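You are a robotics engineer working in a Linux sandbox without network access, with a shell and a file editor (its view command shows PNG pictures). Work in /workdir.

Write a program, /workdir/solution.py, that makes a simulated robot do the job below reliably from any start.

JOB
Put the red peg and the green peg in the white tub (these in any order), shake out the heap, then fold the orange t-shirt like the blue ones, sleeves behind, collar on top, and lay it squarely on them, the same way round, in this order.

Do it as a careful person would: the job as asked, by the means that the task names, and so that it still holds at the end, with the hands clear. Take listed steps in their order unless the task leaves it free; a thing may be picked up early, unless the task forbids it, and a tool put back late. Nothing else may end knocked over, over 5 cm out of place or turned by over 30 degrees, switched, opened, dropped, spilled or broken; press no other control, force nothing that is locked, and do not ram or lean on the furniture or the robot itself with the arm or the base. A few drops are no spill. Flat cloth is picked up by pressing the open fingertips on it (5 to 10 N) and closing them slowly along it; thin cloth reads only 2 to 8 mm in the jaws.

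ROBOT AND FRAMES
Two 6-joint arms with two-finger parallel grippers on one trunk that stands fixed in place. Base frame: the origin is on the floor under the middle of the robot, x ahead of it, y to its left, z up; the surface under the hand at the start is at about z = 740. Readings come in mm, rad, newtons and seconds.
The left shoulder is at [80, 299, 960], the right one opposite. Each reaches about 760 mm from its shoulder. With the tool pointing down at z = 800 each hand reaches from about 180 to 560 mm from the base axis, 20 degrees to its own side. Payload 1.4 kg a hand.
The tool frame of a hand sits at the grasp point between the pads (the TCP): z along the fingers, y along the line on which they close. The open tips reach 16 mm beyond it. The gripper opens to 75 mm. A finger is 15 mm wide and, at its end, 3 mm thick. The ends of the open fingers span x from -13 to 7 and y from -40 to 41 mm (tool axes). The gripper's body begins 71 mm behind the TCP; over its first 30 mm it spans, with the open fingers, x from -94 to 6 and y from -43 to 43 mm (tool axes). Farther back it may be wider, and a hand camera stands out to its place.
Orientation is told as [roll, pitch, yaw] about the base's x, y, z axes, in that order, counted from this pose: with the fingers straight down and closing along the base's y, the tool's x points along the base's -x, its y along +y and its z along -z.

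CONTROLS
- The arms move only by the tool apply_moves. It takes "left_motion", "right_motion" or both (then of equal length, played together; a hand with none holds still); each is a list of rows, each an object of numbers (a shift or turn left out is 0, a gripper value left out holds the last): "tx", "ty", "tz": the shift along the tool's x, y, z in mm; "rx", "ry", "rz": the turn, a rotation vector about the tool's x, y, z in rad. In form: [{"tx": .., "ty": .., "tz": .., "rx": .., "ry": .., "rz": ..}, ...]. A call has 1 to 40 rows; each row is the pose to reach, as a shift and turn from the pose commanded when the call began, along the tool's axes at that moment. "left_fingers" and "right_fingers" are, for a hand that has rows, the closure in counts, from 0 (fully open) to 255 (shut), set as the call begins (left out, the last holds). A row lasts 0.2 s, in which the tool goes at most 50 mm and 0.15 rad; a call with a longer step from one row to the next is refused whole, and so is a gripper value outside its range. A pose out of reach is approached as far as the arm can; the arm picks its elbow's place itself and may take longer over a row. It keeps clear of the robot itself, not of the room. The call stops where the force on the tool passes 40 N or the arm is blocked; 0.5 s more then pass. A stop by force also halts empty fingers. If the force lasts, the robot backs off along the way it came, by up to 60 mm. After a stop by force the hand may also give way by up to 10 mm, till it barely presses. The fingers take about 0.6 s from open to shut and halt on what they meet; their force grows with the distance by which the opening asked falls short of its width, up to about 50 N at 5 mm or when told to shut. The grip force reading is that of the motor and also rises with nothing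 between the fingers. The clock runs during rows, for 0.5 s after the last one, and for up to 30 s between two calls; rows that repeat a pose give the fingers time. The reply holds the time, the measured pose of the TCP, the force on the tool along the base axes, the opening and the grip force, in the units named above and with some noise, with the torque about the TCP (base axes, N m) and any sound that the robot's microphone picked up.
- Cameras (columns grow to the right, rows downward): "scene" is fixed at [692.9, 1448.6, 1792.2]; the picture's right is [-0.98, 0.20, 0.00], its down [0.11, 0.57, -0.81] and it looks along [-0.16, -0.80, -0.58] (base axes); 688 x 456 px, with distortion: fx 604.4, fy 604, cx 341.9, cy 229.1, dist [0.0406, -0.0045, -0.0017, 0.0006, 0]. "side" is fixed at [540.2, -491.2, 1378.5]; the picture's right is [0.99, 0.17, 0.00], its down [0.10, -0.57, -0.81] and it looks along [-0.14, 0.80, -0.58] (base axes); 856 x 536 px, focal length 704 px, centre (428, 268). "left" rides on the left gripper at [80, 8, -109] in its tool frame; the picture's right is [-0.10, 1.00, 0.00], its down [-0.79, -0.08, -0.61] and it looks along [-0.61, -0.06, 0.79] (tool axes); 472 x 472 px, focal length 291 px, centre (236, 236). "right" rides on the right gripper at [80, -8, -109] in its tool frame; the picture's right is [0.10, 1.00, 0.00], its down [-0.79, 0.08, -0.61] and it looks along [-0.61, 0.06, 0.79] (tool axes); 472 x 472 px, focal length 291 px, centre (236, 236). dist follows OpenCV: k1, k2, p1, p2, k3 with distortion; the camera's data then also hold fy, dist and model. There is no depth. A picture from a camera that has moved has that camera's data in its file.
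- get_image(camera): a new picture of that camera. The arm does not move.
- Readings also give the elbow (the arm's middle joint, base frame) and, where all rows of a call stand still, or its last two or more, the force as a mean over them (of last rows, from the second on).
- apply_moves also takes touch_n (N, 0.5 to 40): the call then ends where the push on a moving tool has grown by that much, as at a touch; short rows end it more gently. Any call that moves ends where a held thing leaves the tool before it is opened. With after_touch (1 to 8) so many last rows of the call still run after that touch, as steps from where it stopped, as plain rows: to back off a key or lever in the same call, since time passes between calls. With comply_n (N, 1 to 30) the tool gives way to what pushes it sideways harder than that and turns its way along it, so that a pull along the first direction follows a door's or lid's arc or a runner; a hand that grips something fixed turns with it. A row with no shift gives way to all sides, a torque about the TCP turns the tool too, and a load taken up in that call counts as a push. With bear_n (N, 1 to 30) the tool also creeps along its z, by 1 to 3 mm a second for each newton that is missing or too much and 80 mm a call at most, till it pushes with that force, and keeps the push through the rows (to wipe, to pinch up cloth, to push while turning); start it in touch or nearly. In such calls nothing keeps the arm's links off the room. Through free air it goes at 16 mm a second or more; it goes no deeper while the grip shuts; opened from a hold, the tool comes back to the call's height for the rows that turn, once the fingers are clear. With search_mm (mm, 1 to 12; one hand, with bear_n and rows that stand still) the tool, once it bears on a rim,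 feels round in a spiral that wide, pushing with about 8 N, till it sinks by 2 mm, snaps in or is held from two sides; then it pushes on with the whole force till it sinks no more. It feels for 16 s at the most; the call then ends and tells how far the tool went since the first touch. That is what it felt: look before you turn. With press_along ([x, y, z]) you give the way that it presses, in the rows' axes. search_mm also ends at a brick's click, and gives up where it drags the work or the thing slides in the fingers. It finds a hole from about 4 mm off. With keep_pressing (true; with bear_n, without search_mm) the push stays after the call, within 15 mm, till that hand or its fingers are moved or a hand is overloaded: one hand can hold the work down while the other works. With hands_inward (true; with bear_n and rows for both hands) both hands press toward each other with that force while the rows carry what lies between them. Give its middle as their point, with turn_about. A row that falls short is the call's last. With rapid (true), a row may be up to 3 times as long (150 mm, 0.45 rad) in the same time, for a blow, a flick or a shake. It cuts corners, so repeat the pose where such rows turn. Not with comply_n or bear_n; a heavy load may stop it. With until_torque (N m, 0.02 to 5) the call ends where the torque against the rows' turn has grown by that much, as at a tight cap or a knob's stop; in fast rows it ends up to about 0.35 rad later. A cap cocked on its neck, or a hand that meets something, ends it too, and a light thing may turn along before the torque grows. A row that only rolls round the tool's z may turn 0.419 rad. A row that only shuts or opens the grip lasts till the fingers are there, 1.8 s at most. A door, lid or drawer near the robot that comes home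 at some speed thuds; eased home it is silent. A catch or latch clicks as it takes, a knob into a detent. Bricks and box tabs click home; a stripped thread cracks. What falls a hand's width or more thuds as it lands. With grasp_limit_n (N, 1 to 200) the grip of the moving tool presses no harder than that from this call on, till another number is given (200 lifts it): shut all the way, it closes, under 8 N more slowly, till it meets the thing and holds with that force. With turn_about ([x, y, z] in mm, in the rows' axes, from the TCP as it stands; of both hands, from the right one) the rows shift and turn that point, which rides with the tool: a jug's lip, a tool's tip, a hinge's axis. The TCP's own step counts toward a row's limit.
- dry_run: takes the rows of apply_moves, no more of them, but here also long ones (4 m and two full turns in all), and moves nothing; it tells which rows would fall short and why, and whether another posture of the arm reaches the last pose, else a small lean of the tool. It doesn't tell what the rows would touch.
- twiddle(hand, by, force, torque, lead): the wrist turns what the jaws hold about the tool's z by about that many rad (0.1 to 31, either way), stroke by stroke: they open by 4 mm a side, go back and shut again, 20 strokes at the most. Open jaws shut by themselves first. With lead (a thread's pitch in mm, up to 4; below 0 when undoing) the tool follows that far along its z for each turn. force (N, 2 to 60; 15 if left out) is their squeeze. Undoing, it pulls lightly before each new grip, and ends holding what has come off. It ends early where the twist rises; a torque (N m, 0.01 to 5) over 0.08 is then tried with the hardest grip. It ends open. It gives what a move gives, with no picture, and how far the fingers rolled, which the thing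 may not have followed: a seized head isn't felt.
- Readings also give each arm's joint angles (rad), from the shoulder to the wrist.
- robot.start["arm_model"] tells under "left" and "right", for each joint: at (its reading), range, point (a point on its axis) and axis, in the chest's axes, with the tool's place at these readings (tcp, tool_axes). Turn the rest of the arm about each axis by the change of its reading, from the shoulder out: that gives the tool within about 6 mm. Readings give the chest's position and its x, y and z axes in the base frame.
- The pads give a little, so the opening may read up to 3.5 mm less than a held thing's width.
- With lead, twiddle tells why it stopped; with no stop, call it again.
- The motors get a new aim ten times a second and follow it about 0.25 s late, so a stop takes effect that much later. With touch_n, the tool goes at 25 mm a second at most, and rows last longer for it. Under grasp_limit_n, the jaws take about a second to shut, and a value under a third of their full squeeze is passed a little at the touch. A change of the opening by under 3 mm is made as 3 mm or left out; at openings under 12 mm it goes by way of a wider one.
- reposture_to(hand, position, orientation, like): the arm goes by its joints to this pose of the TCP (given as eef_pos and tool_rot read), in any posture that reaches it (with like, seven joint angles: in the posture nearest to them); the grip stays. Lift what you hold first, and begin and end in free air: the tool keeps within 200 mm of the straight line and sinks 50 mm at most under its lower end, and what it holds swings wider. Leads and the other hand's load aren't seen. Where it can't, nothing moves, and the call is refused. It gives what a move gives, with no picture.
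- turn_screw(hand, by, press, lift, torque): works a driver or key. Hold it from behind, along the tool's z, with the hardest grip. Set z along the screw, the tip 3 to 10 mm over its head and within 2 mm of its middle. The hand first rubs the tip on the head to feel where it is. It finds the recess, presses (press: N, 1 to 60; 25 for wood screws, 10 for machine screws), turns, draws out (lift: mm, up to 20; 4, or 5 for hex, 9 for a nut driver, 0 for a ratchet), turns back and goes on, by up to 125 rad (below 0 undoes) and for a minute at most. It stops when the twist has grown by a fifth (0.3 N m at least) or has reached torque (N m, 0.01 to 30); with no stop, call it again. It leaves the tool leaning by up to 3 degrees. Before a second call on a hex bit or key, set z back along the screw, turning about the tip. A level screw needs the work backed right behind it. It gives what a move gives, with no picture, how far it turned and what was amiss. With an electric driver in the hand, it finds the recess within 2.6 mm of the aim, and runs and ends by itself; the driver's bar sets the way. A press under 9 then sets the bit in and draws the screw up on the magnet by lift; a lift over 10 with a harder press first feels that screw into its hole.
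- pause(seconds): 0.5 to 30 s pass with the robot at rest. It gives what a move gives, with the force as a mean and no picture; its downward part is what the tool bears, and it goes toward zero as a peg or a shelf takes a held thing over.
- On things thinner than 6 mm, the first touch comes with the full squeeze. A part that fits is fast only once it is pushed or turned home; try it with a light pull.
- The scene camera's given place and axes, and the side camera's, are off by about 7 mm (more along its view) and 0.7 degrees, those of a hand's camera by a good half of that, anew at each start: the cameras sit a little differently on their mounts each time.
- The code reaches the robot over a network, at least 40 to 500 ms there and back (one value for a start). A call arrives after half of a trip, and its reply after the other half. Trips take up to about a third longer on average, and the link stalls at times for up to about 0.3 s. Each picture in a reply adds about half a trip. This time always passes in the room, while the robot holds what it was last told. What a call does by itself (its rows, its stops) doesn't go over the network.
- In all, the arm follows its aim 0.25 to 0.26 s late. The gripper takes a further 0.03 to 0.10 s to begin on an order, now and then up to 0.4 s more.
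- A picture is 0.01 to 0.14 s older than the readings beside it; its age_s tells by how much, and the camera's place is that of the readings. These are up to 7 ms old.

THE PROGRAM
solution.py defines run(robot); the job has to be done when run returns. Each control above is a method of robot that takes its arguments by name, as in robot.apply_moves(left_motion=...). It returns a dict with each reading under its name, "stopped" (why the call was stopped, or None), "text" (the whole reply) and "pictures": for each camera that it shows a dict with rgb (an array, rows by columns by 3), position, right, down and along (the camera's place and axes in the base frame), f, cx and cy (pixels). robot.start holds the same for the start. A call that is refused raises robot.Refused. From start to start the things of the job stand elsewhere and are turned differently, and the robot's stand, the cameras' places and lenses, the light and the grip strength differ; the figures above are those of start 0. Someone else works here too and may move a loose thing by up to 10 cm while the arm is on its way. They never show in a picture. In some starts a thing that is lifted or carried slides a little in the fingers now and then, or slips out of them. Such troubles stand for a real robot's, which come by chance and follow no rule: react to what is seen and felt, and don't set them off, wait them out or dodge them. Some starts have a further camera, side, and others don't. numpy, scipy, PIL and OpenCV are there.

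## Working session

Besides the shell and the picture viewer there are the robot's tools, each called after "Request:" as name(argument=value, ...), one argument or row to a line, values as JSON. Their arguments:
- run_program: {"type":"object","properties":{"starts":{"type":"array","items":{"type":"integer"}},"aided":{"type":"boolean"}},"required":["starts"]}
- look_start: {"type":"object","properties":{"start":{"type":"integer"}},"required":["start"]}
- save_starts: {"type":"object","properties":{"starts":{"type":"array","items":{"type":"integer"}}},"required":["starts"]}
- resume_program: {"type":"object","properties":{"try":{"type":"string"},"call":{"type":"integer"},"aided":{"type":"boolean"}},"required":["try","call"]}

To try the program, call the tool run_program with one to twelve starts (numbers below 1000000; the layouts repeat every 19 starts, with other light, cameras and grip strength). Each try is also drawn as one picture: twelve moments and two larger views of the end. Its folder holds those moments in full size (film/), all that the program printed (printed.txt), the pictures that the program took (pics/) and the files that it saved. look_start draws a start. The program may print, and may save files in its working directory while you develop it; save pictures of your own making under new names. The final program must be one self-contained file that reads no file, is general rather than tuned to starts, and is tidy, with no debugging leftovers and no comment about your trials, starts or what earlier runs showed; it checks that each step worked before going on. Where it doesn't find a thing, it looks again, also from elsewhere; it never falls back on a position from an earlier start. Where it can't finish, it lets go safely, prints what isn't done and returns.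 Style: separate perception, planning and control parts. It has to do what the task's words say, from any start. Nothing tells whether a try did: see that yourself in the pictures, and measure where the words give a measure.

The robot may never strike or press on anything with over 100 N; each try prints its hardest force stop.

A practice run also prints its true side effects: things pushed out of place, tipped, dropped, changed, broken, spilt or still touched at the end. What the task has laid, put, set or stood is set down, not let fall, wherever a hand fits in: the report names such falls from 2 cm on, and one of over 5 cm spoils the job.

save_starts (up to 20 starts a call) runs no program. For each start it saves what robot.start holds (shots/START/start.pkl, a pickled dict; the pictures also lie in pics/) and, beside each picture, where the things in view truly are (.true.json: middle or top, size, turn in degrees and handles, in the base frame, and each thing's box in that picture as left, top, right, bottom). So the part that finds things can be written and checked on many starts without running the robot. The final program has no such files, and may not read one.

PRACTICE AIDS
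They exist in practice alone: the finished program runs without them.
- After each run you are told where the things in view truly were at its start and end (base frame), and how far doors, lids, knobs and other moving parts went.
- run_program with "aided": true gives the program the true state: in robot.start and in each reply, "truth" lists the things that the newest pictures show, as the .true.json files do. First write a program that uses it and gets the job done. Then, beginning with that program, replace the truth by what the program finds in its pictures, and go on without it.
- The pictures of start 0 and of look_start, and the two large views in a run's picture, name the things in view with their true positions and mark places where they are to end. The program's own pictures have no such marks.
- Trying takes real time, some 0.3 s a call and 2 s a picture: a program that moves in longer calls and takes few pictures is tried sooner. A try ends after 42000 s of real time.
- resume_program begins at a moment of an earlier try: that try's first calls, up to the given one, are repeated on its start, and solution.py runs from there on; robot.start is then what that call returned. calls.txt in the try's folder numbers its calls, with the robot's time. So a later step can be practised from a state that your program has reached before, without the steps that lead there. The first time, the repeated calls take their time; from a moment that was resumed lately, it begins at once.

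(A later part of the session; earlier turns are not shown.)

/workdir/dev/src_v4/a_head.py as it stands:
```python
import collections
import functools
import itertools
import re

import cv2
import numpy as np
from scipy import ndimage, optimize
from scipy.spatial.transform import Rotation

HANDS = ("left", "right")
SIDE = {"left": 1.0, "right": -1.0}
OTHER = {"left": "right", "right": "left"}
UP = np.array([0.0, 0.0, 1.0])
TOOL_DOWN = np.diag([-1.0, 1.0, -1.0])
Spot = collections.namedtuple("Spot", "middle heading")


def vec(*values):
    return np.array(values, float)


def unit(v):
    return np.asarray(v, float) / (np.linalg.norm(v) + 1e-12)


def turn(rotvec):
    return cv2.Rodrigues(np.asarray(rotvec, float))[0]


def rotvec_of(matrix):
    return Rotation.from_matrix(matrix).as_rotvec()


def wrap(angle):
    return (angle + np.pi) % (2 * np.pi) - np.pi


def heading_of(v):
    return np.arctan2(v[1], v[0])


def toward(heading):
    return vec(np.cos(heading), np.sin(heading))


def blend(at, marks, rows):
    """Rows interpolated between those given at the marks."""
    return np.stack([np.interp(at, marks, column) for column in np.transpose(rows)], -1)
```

```bash
cd /workdir && cat src/a_head.py src/b_kin.py src/c_view.py src/d_calib.py
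```

```text
import collections
import contextlib
import functools
import itertools
import re

import cv2
import numpy as np
from scipy import ndimage, optimize
from scipy.spatial.transform import Rotation

HANDS = ("left", "right")
SIDE = {"left": 1.0, "right": -1.0}
OTHER = {"left": "right", "right": "left"}
UP = np.array([0.0, 0.0, 1.0])
TOOL_DOWN = np.diag([-1.0, 1.0, -1.0])
Spot = collections.namedtuple("Spot", "middle heading")


def vec(*values):
    return np.array(values, float)


def unit(v):
    return np.asarray(v, float) / (np.linalg.norm(v) + 1e-12)


def turn(rotvec):
    return cv2.Rodrigues(np.asarray(rotvec, float))[0]


def rotvec_of(matrix):
    return Rotation.from_matrix(matrix).as_rotvec()


def wrap(angle):
    return (angle + np.pi) % (2 * np.pi) - np.pi


def heading_of(v):
    return np.arctan2(v[1], v[0])


def toward(heading):
    return vec(np.cos(heading), np.sin(heading))


def blend(at, marks, rows):
    """Rows interpolated between those given at the marks."""
    return np.stack([np.interp(at, marks, column) for column in np.transpose(rows)], -1)


# ---------------------------------------------------------------- arm geometry (all of it takes stacks of poses)
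BASE = {hand: vec(60.0, 300.0 * SIDE[hand], 960.0) for hand in HANDS}
SHOULDER_OUT, UPPER_ARM, FOREARM, FOREARM_RISE, WRIST_LINK = 20.0, 264.0, 245.0, 60.0, 74.0
WRIST_TO_TCP = vec(44.0, 0.0, 166.3)
TOOL_AHEAD = np.array([[0.0, 0.0, 1.0], [0.0, 1.0, 0.0], [-1.0, 0.0, 0.0]])
JOINT_LOW = vec(-2.58, -1.535, 0.42, -1.535, 0.035, -2.059)
JOINT_HIGH = vec(3.01, 2.059, 3.054, 1.535, 3.106, 2.059)
ARM_RADII = (45, 45, 45, 48, 56, 48, 45, 45, 45, 45, 45, 36, 42)
HAND_SPHERES = np.array([[-3, -18, 0, 16], [-3, 18, 0, 16], [-12, -26, -42, 24], [-12, 26, -42, 24],
                         [-20, -22, -85, 30], [-20, 22, -85, 30], [-68, -22, -85, 30], [-68, 22, -85, 30],
                         [-44, 0, -125, 34], [25, 0, -125, 14], [55, 0, -120, 14], [85, 0, -115, 22]], float)


def rot(axis, angles):
    matrix = np.zeros(np.shape(angles) + (3, 3))
    i, j = (axis + 1) % 3, (axis + 2) % 3
    matrix[..., axis, axis] = 1
    matrix[..., i, i] = matrix[..., j, j] = np.cos(angles)
    matrix[..., j, i] = np.sin(angles)
    matrix[..., i, j] = -matrix[..., j, i]
    return matrix


def flat_turn(angles):
    return rot(2, angles)[..., :2, :2]


def attitude(jaw, lean=0.0, tilt=0.0):
    """Tool axes: the jaws close along a line with the heading jaw that rises by tilt; the fingers lean about it."""
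    return rot(2, jaw - np.pi / 2) @ rot(0, tilt) @ rot(1, -lean) @ TOOL_DOWN


def links(hand, q):
    """The shoulder, elbow, wrist bend, wrist centre, wrist motor and TCP, and the tool's axes."""
    s = SIDE[hand]
    q = np.moveaxis(q, -1, 0)
    heading = rot(2, -s * q[0])
    fore = heading @ rot(1, q[1] + q[2] - np.pi / 2)
    last = fore @ rot(1, q[3])
    axes = last @ rot(2, s * (q[4] - np.pi / 2)) @ rot(0, -s * q[5]) @ TOOL_AHEAD
    shoulder = BASE[hand] + heading[..., 0] * SHOULDER_OUT
    elbow = shoulder + (heading @ rot(1, q[1]))[..., 2] * UPPER_ARM
    bend = elbow + fore @ vec(FOREARM, 0, FOREARM_RISE)
    wrist = bend + last[..., 0] * WRIST_LINK
    return (shoulder, elbow, bend, wrist, wrist + last[..., 2] * 70, wrist + axes @ WRIST_TO_TCP), axes


def forward(hand, q):
    points, axes = links(hand, q)
    return points[-1], axes


def inverse(hand, pos, axes):
    """Joint angles for a tool pose; they hold NaN where the wrist lies beyond the arm's length."""
    s = SIDE[hand]
    x, y, z = np.moveaxis(pos - axes @ WRIST_TO_TCP - BASE[hand], -1, 0)
    heading = np.arctan2(y, x)
    local = rot(2, -heading) @ axes @ TOOL_AHEAD.T
    pitch = np.arctan2(-local[..., 2, 0], local[..., 0, 0])
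    swing = np.arcsin(np.clip(local[..., 1, 0], -1, 1))
    roll = np.arctan2(-local[..., 1, 2], local[..., 1, 1])
    out = np.hypot(x, y) - SHOULDER_OUT - WRIST_LINK * np.cos(pitch)
    rise = z + WRIST_LINK * np.sin(pitch)
    fore = np.hypot(FOREARM, FOREARM_RISE)
    cos_bend = (out ** 2 + rise ** 2 - UPPER_ARM ** 2 - fore ** 2) / (2 * UPPER_ARM * fore)
    bend = np.arccos(np.where(np.abs(cos_bend) > 1, np.nan, cos_bend))
    shoulder = np.arctan2(out, rise) - np.arctan2(fore * np.sin(bend), UPPER_ARM + fore * cos_bend)
    elbow = bend + np.arctan2(FOREARM_RISE, FOREARM)
    return np.stack([-s * heading, shoulder, elbow, pitch - shoulder - elbow + np.pi / 2,
                     np.pi / 2 + s * swing, -s * roll], -1)


def joint_room(q):
    """How far the nearest joint is from its stop, in rad; negative out of reach."""
    return np.nan_to_num(np.minimum(q - JOINT_LOW, JOINT_HIGH - q).min(-1), nan=-1.0)


def hull_spheres(hand, q):
    """Centres and radii of spheres that enclose the arm, from the shoulder outward."""
    (shoulder, elbow, bend, wrist, motor, tcp), axes = links(hand, q)
    chain = [*np.linspace(shoulder, elbow, 5), *(np.linspace(elbow, bend, 6)[1:] + 15 * UP), bend, wrist, motor]
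    gripper = tcp[..., None, :] + HAND_SPHERES[:, :3] @ np.swapaxes(axes, -1, -2)
    return np.concatenate([np.stack(chain, -2), gripper], -2), np.r_[ARM_RADII, HAND_SPHERES[:, 3]]


def arm_gap(q_left, q_right):
    (a, radii), (b, _) = hull_spheres("left", q_left), hull_spheres("right", q_right)
    squares = (a ** 2).sum(-1)[..., None] + (b ** 2).sum(-1)[..., None, :] - 2 * a @ np.swapaxes(b, -1, -2)
    return (np.sqrt(np.abs(squares)) - radii[:, None] - radii).min((-1, -2))


# ---------------------------------------------------------------- perception: pictures
TABLE_Z = 740.0


def disc(radius):
    return cv2.getStructuringElement(cv2.MORPH_ELLIPSE, (2 * radius + 1, 2 * radius + 1))


def grow(mask, radius):
    return cv2.dilate(mask.astype(np.uint8), disc(radius)) > 0


def shrink(mask, radius):
    return cv2.erode(mask.astype(np.uint8), disc(radius)) > 0


def blur(image, sigma):
    return cv2.GaussianBlur(image.astype(np.float32), (0, 0), sigma)


def blobs(mask, least=1):
    """The connected parts of a mask, largest first."""
    _, labels, stats, _ = cv2.connectedComponentsWithStats(mask.astype(np.uint8))
    order = np.argsort(-stats[1:, cv2.CC_STAT_AREA])[:12] + 1
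    return [labels == i for i in order if stats[i, cv2.CC_STAT_AREA] >= least]


def pixels_of(mask):
    return np.argwhere(mask)[:, ::-1].astype(float)


class View:
    """A picture with its camera. The rows of axes are the picture's right, down and along."""

    def __init__(self, camera, picture):
        self.camera = camera
        self.rgb = np.asarray(picture["rgb"], np.uint8)
        self.position = np.array(picture["position"], float)
        u, _, vt = np.linalg.svd(np.array([picture[k] for k in ("right", "down", "along")], float))
        self.axes = u @ vt
        self.focal = vec(picture["f"], picture.get("fy", picture["f"]))
        self.centre = vec(picture["cx"], picture["cy"]) - 0.5
        self.dist = None if picture.get("dist") is None else np.array(picture["dist"], float)
        self.hidden = np.zeros(self.rgb.shape[:2], bool)

    def project(self, points):
        local = (np.asarray(points) - self.position) @ self.axes.T
        xy = local[..., :2] / np.maximum(local[..., 2:], 1e-3)
        if self.dist is not None:
            k1, k2, p1, p2, k3 = self.dist[:5]
            x, y = np.clip(xy[..., 0], -3, 3), np.clip(xy[..., 1], -3, 3)
            r2 = np.minimum(x * x + y * y, 1.5)
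            gain = 1 + r2 * (k1 + r2 * (k2 + r2 * k3))
            xy = np.stack([x * gain + 2 * p1 * x * y + p2 * (r2 + 2 * x * x),
                           y * gain + p1 * (r2 + 2 * y * y) + 2 * p2 * x * y], -1)
        return np.clip(xy * self.focal + self.centre, -1e4, 1e4)

    def local_rays(self, pixels):
        xy = (np.asarray(pixels, float) - self.centre) / self.focal
        if self.dist is not None:
            xy = cv2.undistortPoints(xy.reshape(-1, 1, 2), np.eye(3), self.dist).reshape(xy.shape)
        return np.concatenate([xy, np.ones_like(xy[..., :1])], -1)

    def on_level(self, pixels, z):
        rays = self.local_rays(pixels) @ self.axes
        return self.position + rays * ((z - self.position[2]) / np.minimum(rays[..., 2:], -1e-3))

    def sample(self, image, points):
        """The values of a picture-sized array where a 2-d array of points shows."""
        uv = self.project(points).astype(np.float32)
        return cv2.remap(image.astype(np.float32), uv[..., 0], uv[..., 1], cv2.INTER_LINEAR)

    def hide(self, centres, radii):
        """Marks as hidden what lies behind some spheres."""
        mask = self.hidden.astype(np.uint8)
        depths = (centres - self.position) @ self.axes[2]
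        for pixel, radius, depth in zip(self.project(centres), radii, depths):
            if depth > 2 * radius:
                cv2.circle(mask, pixel.astype(int).tolist(), int(self.focal[0] * radius / depth), 1, -1)
        self.hidden = mask > 0

    def colours(self):
        return Colours(self.rgb)


class Colours:
    """Colour classes from log ratios of the channels. Dark and overexposed pixels are not clear."""

    def __init__(self, rgb):
        smooth = blur(rgb, 0.8)
        logs = np.log(smooth + 4)
        rg, gb = logs[..., 0] - logs[..., 1], logs[..., 1] - logs[..., 2]
        self.rg, self.gb, self.light = rg, gb, smooth.max(-1)
        lit = self.light > 28
        self.red = (rg > 0.55) & (gb < 0.42 * rg) & lit
        self.orange = (rg > np.interp(smooth[..., 1], (100, 170), (0.41, 0.28))) & (gb > 0.3 * rg) & lit
        self.yellow = (gb > 0.25 + np.maximum(rg, 0)) & (rg > -0.09) & (self.light > 60)
        self.clear = (self.light > 25) & ~((smooth[..., 0] > 240) & (rg > 0.08))
        self.green = ndimage.binary_propagation((rg < -0.3) & (gb > 0.46) & lit, mask=(rg < -0.25) & (gb > 0.33) & lit)
        self.blue = (rg < -0.16) & (gb < -0.12) & (self.light > 15)
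        self.wood = (rg > 0.05) & (rg < 0.33) & (gb > 0.11) & (gb < 0.48) & (self.light > 45)
        self.grey = (np.abs(rg) < 0.14) & (np.abs(gb) < 0.14)


# ---------------------------------------------------------------- perception: where the hands truly are
FULL_OPENING = 75.0
TIP = vec(1.0, 0.0, 14.5)
SEEN_TIP, SEEN_TIP_SPAN = vec(6.0, 0.0, 14.5), 78.6
CAMERA_PLACE = {"left": vec(80.8, 6.9, -109.6), "right": vec(80.9, -7.9, -109.2)}
CAMERA_AXES = {hand: Rotation.from_matrix([[-0.0976 * s, 0.9952, 0.0], [-0.7868, -0.0772 * s, -0.6124],
                                           [-0.6094, -0.0596 * s, 0.7906]]).as_matrix() for hand, s in SIDE.items()}


class ArmModel:
    """What lies between an arm's readings and its true pose: joint offsets, a shift and the camera's seat."""

    def __init__(self, hand):
        self.hand = hand
        self.offsets = np.zeros(6)
        self.shift = np.zeros(3)
        self.camera_place = CAMERA_PLACE[hand]
        self.hidden = None

    def pose(self, q):
        tcp, axes = forward(self.hand, q + self.offsets)
        return tcp + self.shift + axes @ TIP, axes

    def slopes(self, q):
        """How far the fingertips go for each joint's turn."""
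        points = self.pose(q[..., None, :] + np.vstack([np.zeros(6), 1e-5 * np.eye(6)]))[0]
        return (points[..., 1:, :] - points[..., :1, :]) * 1e5

    def joints(self, tip, axes):
        return inverse(self.hand, tip - self.shift - axes @ TIP, axes) - self.offsets

    def camera_pose(self, q):
        tcp, axes = forward(self.hand, q + self.offsets)
        return tcp + self.shift + axes @ self.camera_place, CAMERA_AXES[self.hand] @ np.swapaxes(axes, -1, -2)

    def view(self, picture, q):
        view = View(self.hand, picture)
        axes = view.axes.T @ CAMERA_AXES[self.hand]
        exact = inverse(self.hand, view.position - axes @ CAMERA_PLACE[self.hand], axes)
        view.joints = exact if np.abs(exact - q).max() < 0.2 else q
        self.correct(view)
        return view

    def correct(self, view, play=0.0):
        view.position, view.axes = self.camera_pose(view.joints + play)
        if self.hidden is not None:
            view.hidden = self.hidden

    def hidden_at(self, opening):
        """What the gripper hides at an opening: the open fingers, smeared inward."""
        hidden = self.hidden.copy()
        for share in np.linspace(0, 1 - opening / FULL_OPENING, 13)[1:] if opening < FULL_OPENING - 2 else ():
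            for side, half in ((1, np.s_[:, :236]), (-1, np.s_[:, 236:])):
                shear = np.array([[1, 0.25 * side * share, 26 * side * share], [0, 1, -8 * share]])
                hidden[half] |= cv2.warpAffine(self.hidden[half].astype(np.uint8), shear, hidden[half].shape[::-1]) > 0
        return hidden

    def find_fingers(self, views):
        """The open fingers are what stays dark in all pictures; their tips tell where the camera sits."""
        light = np.percentile([view.rgb.max(-1) for view in views], 75, axis=0)
        level = (np.median(light[170:260, 200:270]) + np.percentile(light[230:300, 90:380], 12)) / 2
        dark = grow(shrink(light < level, 1), 1)
        dark[:165] = False
        dark[345:] = True
        dark = np.maximum.accumulate(blobs(dark)[0], axis=0)
        self.hidden = grow(dark, 3)
        tips = []
        for column in (110, 270):
            finger = pixels_of(dark[:, column:column + 90])
            top = finger[:, 1].min()
            tips.append((finger[finger[:, 1] <= top + 2, 0].mean() + column, top))
        rays = views[0].local_rays(tips) @ CAMERA_AXES[self.hand]
        rays /= rays[:, 2:]
        place = SEEN_TIP - rays.mean(0) * SEEN_TIP_SPAN / (rays[1, 1] - rays[0, 1])
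        if np.linalg.norm(place - CAMERA_PLACE[self.hand]) < 22:
            self.camera_place = place


class Grid:
    """A level raster seen from above: rows run toward the robot, columns to its right."""

    def __init__(self, x_range, y_range, step, z):
        self.step, self.corner = step, vec(x_range[1], y_range[1])
        x, y = np.meshgrid(np.arange(x_range[1], x_range[0], -step), np.arange(y_range[1], y_range[0], -step),
                           indexing="ij")
        self.points = np.stack([x, y, np.full(x.shape, z)], -1).astype(np.float32)
        self.shape = x.shape

    def to_table(self, pixels):
        return self.corner - np.asarray(pixels, float)[..., ::-1] * self.step

    def to_pixels(self, places):
        return ((self.corner - np.asarray(places, float)[..., :2]) / self.step)[..., ::-1]

    def fill(self, polygon):
        mask = np.zeros(self.shape, np.uint8)
        return cv2.fillPoly(mask, [np.round(self.to_pixels(polygon) * 16).astype(np.int32)], 1, shift=4) > 0

    def read(self, image, places):
        pixels = self.to_pixels(places)
        return ndimage.map_coordinates(np.asarray(image, np.float32), [pixels[..., 1], pixels[..., 0]],
                                       order=1, mode="nearest")


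def outline_of(mask):
    contours = cv2.findContours(mask.astype(np.uint8), cv2.RETR_EXTERNAL, cv2.CHAIN_APPROX_NONE)[0]
    return max(contours, key=cv2.contourArea)[:, 0].astype(float)


def whole_things(view, mask, z, areas):
    """Convex outlines, on the level z, of the parts of a mask that show whole and have an area in the range."""
    rim = grow(view.hidden, 2)
    rim[:2] = rim[-2:] = rim[:, :2] = rim[:, -2:] = True
    found = []
    for part in blobs(shrink(grow(mask, 2), 2) & ~view.hidden, 15):
        hull = cv2.convexHull(view.on_level(outline_of(part), z)[:, :2].astype(np.float32))[:, 0]
        x, y = hull.mean(0)
        if not (part & rim).any() and areas[0] < cv2.contourArea(hull) < areas[1] and 170 < x < 760 and abs(y) < 620:
            found.append(hull)
    return found


class Calibration:
    """Fits both arm models so that all hand pictures agree, first on the things, then on the table's grain."""

    OFFSET_SPREAD = vec(0.004, 0.003, 0.003, 0.06, 0.06, 0.06)
    PLAY_SPREAD = vec(0.003, 0.0015, 0.0015, 0.003, 0.003, 0.003)
    TIP_SPREAD = 6.0
    PATCH = 20

    def __init__(self, models, views):
        self.models, self.views = models, views
        self.play = np.zeros((len(views), 6))
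        self.grid = Grid((150, 820), (-560, 450), 2.0, TABLE_Z)

    def run(self):
        """Returns the share of grain patches that agree in the end."""
        for hand, model in self.models.items():
            model.find_fingers([view for view in self.views if view.camera == hand])
        self.place_views()
        things = []
        for _ in range(2):
            things = self.thing_pairs()
            self.adjust(things)
        agree = 0.0
        for reach in (14, 7, 4):
            grain = self.grain_pairs(reach)
            errors = self.adjust(things + grain)[len(things):]
            agree = float(np.mean(errors < 2.0)) if grain else 0.0
        return agree

    def place_views(self):
        for view, play in zip(self.views, self.play):
            self.models[view.camera].correct(view, play)

    def ray(self, index, point):
        return self.views[index].axes @ (point - self.views[index].position)

    def thing_pairs(self):
        seen = {}
        for index, view in enumerate(self.views):
            colours = view.colours()
            heap = grow(shrink((colours.orange | colours.yellow) & (colours.light > 50), 2), 2)
            kinds = ((colours.red, 10, (500, 4000), 3), (colours.green, 10, (500, 4000), 3),
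                     (heap, 35, (15e3, 9e4), 12), (colours.blue, 32, (3e4, 9e4), 8))
            for kind, (mask, height, areas, spread) in enumerate(kinds):
                for hull in whole_things(view, mask, TABLE_Z + height, areas)[:1]:
                    point = vec(*cv2.minAreaRect(hull)[0], TABLE_Z + height)
                    seen.setdefault((kind, point[2], spread), []).append((index, self.ray(index, point)))
        return [(a, b, ray_a, ray_b, z, np.eye(2) / (spread * np.sqrt(len(sights))))
                for (_, z, spread), sights in seen.items() for a, ray_a in sights for b, ray_b in sights if a < b]

    def grain(self, view):
        colours, points = view.colours(), self.grid.points
        bare = shrink(grow(colours.wood, 1) & ~view.hidden & (colours.light < 250), 5)
        away = points - view.position
        sharp = (away ** 2).sum(-1) / np.abs(away[..., 2]) < 4.0 * view.focal[0]
        weight = ((view.sample(bare, points) > 0.99) & sharp).astype(np.float32)

        def smooth(image, along, across):
            spread = {"ksize": (0, 0), "sigmaX": along, "sigmaY": across}
            return cv2.GaussianBlur(image * weight, **spread) / (cv2.GaussianBlur(weight, **spread) + 1e-4)

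        shade = view.sample(np.log(view.rgb.mean(-1) + 5), points)
        detail = smooth(shade, 1.5, 1.0) - smooth(shade, 7, 7)
        return np.clip(detail - 0.8 * smooth(detail, 10, 0.3), -0.025, 0.025) * weight, weight > 0

    def grain_pairs(self, reach):
        grains = [self.grain(view) for view in self.views]
        half, wide = self.PATCH, self.PATCH + reach
        pairs = []
        for row in range(wide, self.grid.shape[0] - wide, 28):
            for col in range(wide, self.grid.shape[1] - wide, 28):
                patch = np.s_[row - half:row + half + 1, col - half:col + half + 1]
                window = np.s_[row - wide:row + wide + 1, col - wide:col + wide + 1]
                seeing = [i for i, (_, valid) in enumerate(grains) if valid[patch].mean() > 0.8]
                for a, b in itertools.combinations(seeing, 2):
                    peak = self.peak(cv2.matchTemplate(grains[b][0][window], grains[a][0][patch], cv2.TM_CCORR_NORMED))
                    if peak:
                        point = self.grid.points[row, col]
                        match = point - self.grid.step * vec(*(peak[0] - reach), 0)
                        pairs.append((a, b, self.ray(a, point), self.ray(b, match), TABLE_Z, peak[1]))
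        return pairs

    @staticmethod
    def peak(scores):
        """The place of a clear best score, and a weight matrix from how sharp it is."""
        _, best, _, (j, i) = cv2.minMaxLoc(scores)
        if best < 0.55 or min(i, j) == 0 or max(i, j) == len(scores) - 1:
            return None
        s = scores[i - 1:i + 2, j - 1:j + 2].astype(float)
        mixed = (s[0, 2] + s[2, 0] - s[0, 0] - s[2, 2]) / 4
        curve = np.array([[2 * best - s[0, 1] - s[2, 1], mixed], [mixed, 2 * best - s[1, 0] - s[1, 2]]])
        if np.linalg.det(curve) < 1e-7:
            return None
        place = vec(i, j) + np.linalg.solve(curve, vec(s[2, 1] - s[0, 1], s[1, 2] - s[1, 0]) / 2)
        return place, np.linalg.cholesky(curve / (1.02 - best)).T

    def adjust(self, pairs):
        """Robust least squares over the models and each picture's joint play; returns each pair's error."""
        if not pairs:
            return np.zeros(0)
        first, second, rays_a, rays_b, levels, weights = (np.array(column) for column in zip(*pairs))
        size = 18 + self.play.size
        for _ in range(8):
            poses = [self.nudged_poses(index) for index in range(len(self.views))]
            places, frames = np.array([p for p, _ in poses]), np.array([a for _, a in poses])
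            a, height_a = self.landing(places[first], frames[first], rays_a, levels)
            b, height_b = self.landing(places[second], frames[second], rays_b, levels)
            height = height_a[:, :1] + height_b[:, :1]
            # Misses are scaled by the cameras' height, or shrinking the whole scene would lessen them.
            by_a = (a - b[:, :1]) * (height / (height_a + height_b[:, :1]))[..., None] @ weights.transpose(0, 2, 1)
            by_b = (a[:, :1] - b) * (height / (height_a[:, :1] + height_b))[..., None] @ weights.transpose(0, 2, 1)
            miss = by_a[:, 0]
            errors = np.linalg.norm(miss, axis=1)
            scaled = errors / max(2 * np.percentile(errors, 35), 1.0)
            trust = 1 / np.sqrt(1 + scaled ** 2) / (1 + (scaled / 4) ** 2)
            slopes = np.zeros((len(pairs), size, 2))
            each = np.arange(len(pairs))[:, None]
            start = np.array([9 * HANDS.index(view.camera) for view in self.views])
            for index, nudged in ((first, by_a), (second, by_b)):
                slope = (nudged[:, 1:] - nudged[:, :1]) * 1e5 * trust[:, None, None]
                slopes[each, start[index, None] + np.arange(9)] += slope
                slopes[each, 18 + 6 * index[:, None] + np.arange(6)] += slope[:, :6]
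            prior_slopes, prior_miss = self.priors(size)
            slopes = np.vstack([slopes.transpose(0, 2, 1).reshape(-1, size), prior_slopes])
            miss = np.r_[(miss * trust[:, None]).ravel(), prior_miss]
            step = -np.linalg.solve(slopes.T @ slopes, slopes.T @ miss)
            for model, change in zip(self.models.values(), step[:18].reshape(2, 9)):
                model.offsets, model.shift = model.offsets + change[:6], model.shift + change[6:]
            self.play += step[18:].reshape(-1, 6)
        self.place_views()
        return errors

    def nudged_poses(self, index):
        view = self.views[index]
        nudges = np.vstack([np.zeros(9), 1e-5 * np.eye(9)])
        places, frames = self.models[view.camera].camera_pose(view.joints + self.play[index] + nudges[:, :6])
        return places + nudges[:, 6:], frames

    @staticmethod
    def landing(places, frames, rays, levels):
        ways = np.einsum("mi,mnij->mnj", rays, frames)
        heights = places[..., 2] - levels[:, None]
        return places[..., :2] - ways[..., :2] * (heights / ways[..., 2])[..., None], heights

    def priors(self, size):
        slopes, miss = np.zeros((size, size)), np.zeros(size)
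        for at, (hand, model) in zip((0, 9), self.models.items()):
            slopes[at:at + 6, at:at + 6] = np.diag(1 / self.OFFSET_SPREAD)
            miss[at:at + 6] = model.offsets / self.OFFSET_SPREAD
            working = vec(420, 230 * SIDE[hand], 850)
            q = inverse(hand, working, TOOL_DOWN) + model.offsets
            tcp = forward(hand, q)[0]
            lever = (forward(hand, q + 1e-5 * np.eye(6))[0] - tcp).T * 1e5
            slopes[at + 6:at + 9, at:at + 9] = np.c_[lever, np.eye(3)] / self.TIP_SPREAD
            miss[at + 6:at + 9] = (tcp + model.shift - working) / self.TIP_SPREAD
        slopes[18:, 18:] = np.diag(np.tile(1 / self.PLAY_SPREAD, len(self.views)))
        miss[18:] = (self.play / self.PLAY_SPREAD).ravel()
        return slopes, miss
```

```bash
cd /workdir && cat src/e_things.py src/f_cloth.py src/g_shirt.py
```

```text
# ---------------------------------------------------------------- perception: pegs and tub
TUB_RADIUS, TUB_HEIGHT, TUB_FLOOR = 60.0, 45.0, 4.0


def find_peg(views, colour):
    """The middle and heading of a peg, from the picture that shows it nearest."""
    found = []
    for view in views:
        for hull in whole_things(view, getattr(view.colours(), colour), TABLE_Z + 9, (600, 4500)):
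            m = cv2.moments(hull)
            heading = np.arctan2(2 * m["mu11"], m["mu20"] - m["mu02"]) / 2
            frame = flat_turn(heading)
            low, high = (hull @ frame).min(0), (hull @ frame).max(0)
            if 55 < high[0] - low[0] < 115 and high[1] - low[1] < 52:
                middle = frame @ (low + high) / 2
                found.append((np.linalg.norm(view.position - vec(*middle, TABLE_Z)), Spot(middle, heading)))
    return min(found, key=lambda entry: entry[0])[1] if found else None


def find_tub(views):
    """The plain white disc that has table around it, from the picture that shows it best."""
    grid = Grid((200, 780), (-100, 680), 2.0, TABLE_Z + TUB_HEIGHT)
    radius = np.hypot(*np.mgrid[-38:39, -38:39]) * grid.step
    inside, ring = radius < TUB_RADIUS, (radius > TUB_RADIUS) & (radius < TUB_RADIUS + 14)

    def share(mask, kernel):
        return cv2.filter2D(mask, -1, (kernel / kernel.sum()).astype(np.float32), borderType=cv2.BORDER_CONSTANT)

    best, found = 0.0, None
    for view in views:
        colours, free = view.colours(), ~view.hidden
        pegs = grow(colours.red | colours.green, 3)
        pale = colours.grey & (colours.light > 70) & ~pegs
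        tint = np.clip(colours.rg, -0.3, 0.06) * ~pegs
        patterned = (np.abs(tint - blur(tint, 3) / (blur(~pegs, 3) + 1e-6)) > 0.03) & ~pegs
        layers = (free, pale, pegs, colours.wood & ~pale, patterned)
        seen, *inner, wood, pattern = (view.sample(mask & free, grid.points) for mask in layers)
        shown = share(seen, inside)
        white, pegged, pattern = (share(mask, inside) / (shown + 0.02) for mask in (*inner, pattern))
        framed = share(wood, ring) / (share(seen, ring) + 0.02)
        likely = (shown > 0.85) & (white > 0.45) & (white + pegged > 0.75) & (pattern < 0.11) & (framed > 0.6)
        score = (2 * (white + pegged) + framed) * likely
        if score.max() > best:
            _, best, _, pixel = cv2.minMaxLoc(score)
            found = Spot(grid.to_table(pixel), 0.0)
    return found


# ---------------------------------------------------------------- perception: outlines of garments
PILE_Z = TABLE_Z + 42
COLLAR_RISE, ROUNDED_SIDES = 22.0, 14.0


class Frame:
    """Axes on the table: u across a garment, v from its collar toward its other end."""

    def __init__(self, origin, angle):
        self.origin, self.angle, self.axes = origin, angle, flat_turn(angle)
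        self.collar_heading = angle - np.pi / 2

    def place(self, uv):
        return self.origin + np.asarray(uv, float) @ self.axes.T

    def local(self, places):
        return (places - self.origin) @ self.axes


class Patch(Frame):
    """A rectangle, with its origin in the middle."""

    def __init__(self, middle, angle, size):
        super().__init__(middle, angle)
        self.middle, self.size = middle, size

    def corners(self):
        return self.place(self.size / 2 * np.array(list(itertools.product((-1, 1), repeat=2))))

    def outside(self, places):
        """How far places lie beyond its sides; negative inside."""
        return (np.abs(self.local(places)) - self.size / 2).max(-1)


class Cloth:
    """A garment from above. A place counts as covered where no picture shows anything else there."""

    def __init__(self, views, blue=False, z=TABLE_Z + 5):
        self.grid = grid = Grid((120, 900), (-640, 500), 2.0, z)
        marks = np.zeros((*grid.shape, 4), bool)
        for view in views:
            colours = view.colours()
            fabric = colours.blue if blue else colours.orange | colours.yellow
            foreign = ~fabric & (colours.rg < -0.04) & (colours.light > 45)
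            gripper = grow(view.hidden, 14) & grow(colours.light < 75, 3)
            layers = np.dstack([fabric, ~fabric & colours.clear & ~gripper, colours.yellow, foreign & ~gripper])
            marks |= view.sample(layers & ~view.hidden[..., None], grid.points) > 0.5
        shown, bare, printed, foreign = np.moveaxis(marks, -1, 0)
        parts = blobs(shrink(grow(shrink(shown & ~bare, 1), 3), 2), 1000)
        if not parts:
            raise Trouble("the blue pile is not in view" if blue else "the orange t-shirt is not in view")
        self.outline = grid.to_table(outline_of(parts[0]))
        self.mask = grid.fill(self.outline)
        self.soft = blur(self.mask, 2)
        self.area = self.mask.sum() * grid.step ** 2
        self.places = grid.to_table(pixels_of(self.mask))
        self.middle = self.places.mean(0)
        self.outline_seen = float(grid.read(grow(bare, 3), self.outline).mean())
        prints = blobs(grow(printed & shrink(self.mask, 2), 4), 250)
        self.print_place = grid.to_table(pixels_of(prints[0] & printed).mean(0)) if prints else None
        self.near_things = grow(shrink(foreign & ~self.mask, 2), 22)

    def covers(self, places):
        return self.grid.read(self.mask, places) > 0.5

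    def is_clear(self, place):
        """Whether a pinch there keeps off other things."""
        return self.grid.read(self.near_things, [place])[0] < 0.5

    def extent(self, frame, u):
        """Where the cloth begins and ends along a line of the frame."""
        across, along = frame.local(self.places).T
        along = along[np.abs(across - u) < 6]
        return (along.min(), along.max()) if len(along) else (0.0, 0.0)

    def tip_at(self, place):
        """A place on the outline, with the heading in which the cloth sticks out there."""
        return Spot(place, heading_of(place - self.places[np.linalg.norm(self.places - place, axis=1) < 45].mean(0)))

    def farthest_from(self, place):
        return self.tip_at(self.outline[np.linalg.norm(self.outline - place, axis=1).argmax()])

    def corners(self):
        """The outline's corners, each with the share of its surroundings that is cloth; the sharpest first."""
        shares = self.grid.read((blur(self.mask, 5) + blur(self.mask, 12)) / 2, self.outline)
        found = []
        while shares.min() < 0.43:
            place = self.outline[shares.argmin()]
            found.append((self.tip_at(place), float(shares.min())))
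            shares[np.linalg.norm(self.outline - place, axis=1) < 50] = 1
        return found

    def near_side(self):
        """The straight line that fits the side toward the robot: a place on it and the heading into the cloth."""
        headings = np.radians(np.arange(-30.0, 31.0, 2.0))
        ways = np.stack([np.cos(headings), np.sin(headings)])
        levels = np.percentile(self.places[::7] @ ways, 2.5, axis=0) - 5
        best = (self.middle @ ways - levels).argmin()
        return Spot(ways[:, best] * levels[best], headings[best])


class Box(Patch):
    """The rectangle along the sides of a folded garment."""

    def __init__(self, cloth, collar_heading):
        angles = collar_heading + np.pi / 2 + np.radians(np.arange(-30.0, 30.1, 0.5))
        turned = cloth.outline @ flat_turn(angles)
        low, high = np.percentile(turned, [8, 92], axis=1)
        inside = np.minimum(np.abs(turned - low[:, None]), np.abs(turned - high[:, None])).min(-1)
        best = np.minimum(inside, 12).mean(1).argmin()
        low[best, 1] = np.percentile(turned[best, :, 1], 1.5)
        super().__init__(flat_turn(angles[best]) @ (low[best] + high[best]) / 2, angles[best], high[best] - low[best])
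        self.overhang = self.outside(cloth.outline).max()
        self.filled = cloth.area / self.size.prod()


def find_pile(views):
    """The pile's top. Its collar end is the one that the neckline and the sloping shoulders leave emptier."""
    try:
        cloth = Cloth(views, blue=True, z=PILE_Z - 6)
    except Trouble:
        return None
    _, (width, length), degrees = cv2.minAreaRect(cloth.outline.astype(np.float32))
    box = Box(cloth, np.radians(degrees + 90 * (length > width)))
    if cloth.outline_seen < 0.85 or box.size.min() < 140 or box.size.max() > 290:
        return None
    v = box.local(cloth.places)[:, 1]
    if (v < v.min() + 16).sum() > (v > v.max() - 16).sum():
        box = Box(cloth, box.collar_heading + np.pi)
    return Patch(box.place((0, -COLLAR_RISE / 2)), box.angle, box.size + (ROUNDED_SIDES, COLLAR_RISE - 4))


# ---------------------------------------------------------------- perception: how the shirt lies
# The pattern of the flat shirt: u runs across it from its middle, v from the collar to the hem.
HALF_PATTERN = np.array([(0, 12), (54, 0), (68, 12), (139, 45), (243, 122), (192, 195), (155, 182), (152, 425)], float)
PATTERN = np.vstack([HALF_PATTERN, HALF_PATTERN[:0:-1] * (-1, 1)])
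CUFF, HEM, SLEEVE_TOP = HALF_PATTERN[4], HALF_PATTERN[7], vec(182, 77)
PATTERN_MIDDLE, PRINT_PLACE = vec(0, 205), vec(0, 186)
PATTERN_GRID = Grid((-400, 400), (-200, 600), 2.0, 0.0)
PATTERN_MASK = PATTERN_GRID.fill(PATTERN)
PATTERN_DEPTH = 2 * (ndimage.distance_transform_edt(PATTERN_MASK) - ndimage.distance_transform_edt(~PATTERN_MASK))
PATTERN_POINTS = PATTERN_GRID.to_table(pixels_of(PATTERN_MASK[::5, ::5]) * 5)
PATTERN_RIM = PATTERN_GRID.to_table(outline_of(PATTERN_MASK))


class Layout(Frame):
    """The pattern on the table, folded once: what would lie before the crease is turned over it."""

    def __init__(self, origin, angle, crease, misfit):
        super().__init__(origin, angle)
        self.crease, self.misfit, self.is_known = crease, misfit, misfit < 0.25

    def beyond(self, place):
        return (place - self.crease.middle) @ toward(self.crease.heading)

    def mirrored(self, place):
        return place - 2 * self.beyond(place) * toward(self.crease.heading)

    def place_folded(self, uv):
        place = self.place(uv)
        return place if self.beyond(place) > 0 else self.mirrored(place)

    def part_at(self, place):
        """The point of the pattern's rim that lies at a place on the outline, and whether it lies there alone."""
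        layers = self.local(np.array([place, self.mirrored(place)]))
        depths = PATTERN_GRID.read(PATTERN_DEPTH, layers)
        uv = layers[depths.argmax()]
        alone = depths.max() < 45 and (depths.min() < -25 or self.beyond(place) < 40)
        return PATTERN_RIM[np.linalg.norm(PATTERN_RIM - uv, axis=1).argmin()], alone

    def front_up(self, cloth):
        """Whether the front of the part that is not turned over looks up."""
        return (cloth.print_place is not None) == (self.beyond(self.place(PRINT_PLACE)) > 0)


def near_side(frame):
    """The sign of u on the side toward the robot."""
    return -1 if frame.axes[0, 0] > 0 else 1


def align(cloth, frame):
    """The frame in which the flat pattern follows the outline and the print best, leaving out the near sleeve."""
    u, v = frame.local(cloth.outline[::3]).T
    outline = cloth.outline[::3][(near_side(frame) * u < 110) | (v > 260)]

    def misses(change):
        rim = PATTERN_GRID.read(PATTERN_DEPTH, moved(change).local(outline))
        return np.r_[rim, [moved(change).local(cloth.print_place)[0]] * 30]

    def moved(change):
        angle = frame.angle + change[2] / 200
        return Frame(frame.place(PATTERN_MIDDLE) + change[:2] - flat_turn(angle) @ PATTERN_MIDDLE, angle)

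    change = np.zeros(3)
    for scale in np.linspace(25, 5, 20):
        miss = misses(change)
        trust = 1 / np.sqrt(1 + (miss / scale) ** 2)
        slopes = np.stack([misses(change + step) - misses(change - step) for step in 2 * np.eye(3)], 1) / 4
        change -= np.linalg.lstsq(slopes * trust[:, None], miss * trust, rcond=None)[0]
    return moved(change)


def open_frame(cloth, layout):
    """The shirt's frame if it lies open and front up, with one side toward the robot."""
    if cloth.print_place is None or layout.misfit > 0.3:
        return None
    frame = align(cloth, layout)
    body = PATTERN_POINTS[np.abs(PATTERN_POINTS[:, 0]) < 125]
    top, bottom = cloth.extent(frame, 85 * near_side(frame))
    stray = PATTERN_GRID.read(PATTERN_DEPTH, frame.local(cloth.places)) < -20
    marks = [(-85, 44), (-50, 28), (0, 40), (50, 28), (85, 44), (132 * near_side(frame), bottom - 24)]
    checks = (abs(frame.axes[0, 0]) > 0.7, cloth.covers(frame.place(body)).mean() > 0.88, stray.mean() < 0.04,
              np.linalg.norm((frame.local(cloth.print_place) - PRINT_PLACE) / (28, 55)) < 1, 365 < bottom - top < 425,
              cloth.covers(frame.place(marks)).all())
    return frame if all(checks) else None


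def neat_strip(cloth, collar_heading):
    """The shirt's box if it lies straight and front up, with both sides tucked behind."""
    box = Box(cloth, collar_heading)
    if cloth.print_place is None:
        return None
    off = box.local(cloth.print_place) + (0, box.size[1] / 2) - PRINT_PLACE
    checks = (150 < box.size[0] < 200, 400 < box.size[1] < 455, box.filled > 0.88, box.overhang < 22,
              np.all(np.abs(off) < 28))
    return box if all(checks) else None


def packet_flaws(cloth, pile):
    """The ways in which the folded shirt differs from the pile's, each as a share of what is still neat."""
    box, uv = Box(cloth, pile.collar_heading), pile.local(cloth.outline)
    low, high = np.percentile(uv, [1, 99], axis=0)
    off_middle = np.inf if cloth.print_place is None else np.abs((box.local(cloth.print_place) - (0, 70)) / (30, 45)).max()
    return {"edges": np.abs(np.r_[-low, high] - np.tile(pile.size / 2, 2)).max() / 25,
            "size": np.abs(high - low - pile.size).max() / 25,
            "outline": box.overhang / 15,
            "corners": (1 - cloth.area / np.prod(high - low)) / 0.22,
            "front": off_middle}


class FoldedShapes:
    """The outlines that one fold gives the pattern, as coarse rasters along (s) and across (t) the crease."""

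    STEP, SLEEVE_WEIGHT, SURPLUS_WEIGHT = 10.0, 0.3, 2.0
    S, T = np.arange(-300.0, 301.0, STEP), np.arange(STEP / 2, 540.0, STEP)
    ANGLES, DEPTHS = np.radians(np.arange(0.0, 360.0, 6.0)), np.arange(0.0, 271.0, STEP)
    SHIFTS = np.arange(-70.0, 71.0, STEP)

    def __init__(self):
        sleeves = np.abs(PATTERN_GRID.points[..., 0]) > HEM[0]
        images = blur(PATTERN_MASK, 2), blur((PATTERN_DEPTH > 8) * np.where(sleeves, self.SLEEVE_WEIGHT, 1), 2)
        across = np.arange(-self.T[-1] - self.DEPTHS[-1], self.T[-1] + 1, self.STEP)
        raster = np.stack(np.meshgrid(across, self.S, indexing="ij"), -1)
        rows = [np.searchsorted(across, side * self.T - self.DEPTHS[:, None] - 1) for side in (1, -1)]
        kernels, totals = [], []
        for angle in self.ANGLES:
            uv = PATTERN_MIDDLE + raster @ flat_turn(angle).T
            covers, weights = (np.maximum(*PATTERN_GRID.read(image, uv)[rows, :]) for image in images)
            kernels.append(weights + self.SURPLUS_WEIGHT * covers)
            totals.append(weights.sum((1, 2)))
        self.totals = np.ravel(totals)
        self.kernels = np.reshape(kernels, (len(self.totals), -1))
        prints = (PRINT_PLACE - PATTERN_MIDDLE) @ flat_turn(self.ANGLES)
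        self.print_t = np.abs(prints[:, :1] + self.DEPTHS).ravel()
        self.print_s = np.repeat(prints[:, 1], len(self.DEPTHS))

    def fit(self, cloth):
        """The layout that explains the cloth best; its misfit is the share of the area that stays unexplained."""
        crease = cloth.near_side()
        axes = flat_turn(crease.heading)
        start = crease.middle + axes[:, 1] * ((cloth.middle - crease.middle) @ axes[:, 1])
        shift, t, s = np.meshgrid(self.SHIFTS, self.T, self.S, indexing="ij")
        seen = cloth.grid.read(cloth.soft, start + np.stack([t, s + shift], -1) @ axes.T).reshape(len(shift), -1)
        misfit = (self.totals[:, None] - self.kernels @ seen.T) * self.STEP ** 2 / cloth.area + self.SURPLUS_WEIGHT
        if cloth.print_place is not None:
            t, s = (cloth.print_place - start) @ axes
            off = np.hypot(self.print_t[:, None] - t, self.print_s[:, None] + self.SHIFTS - s)
            misfit += np.clip(off - 25, 0, 80) / 300
        i, j, k = np.unravel_index(misfit.argmin(), (len(self.ANGLES), len(self.DEPTHS), len(self.SHIFTS)))
        angle = crease.heading - self.ANGLES[i]
        middle = start + axes @ (self.DEPTHS[j], self.SHIFTS[k])
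        return Layout(middle - flat_turn(angle) @ PATTERN_MIDDLE, angle, crease, float(misfit.min()))
```

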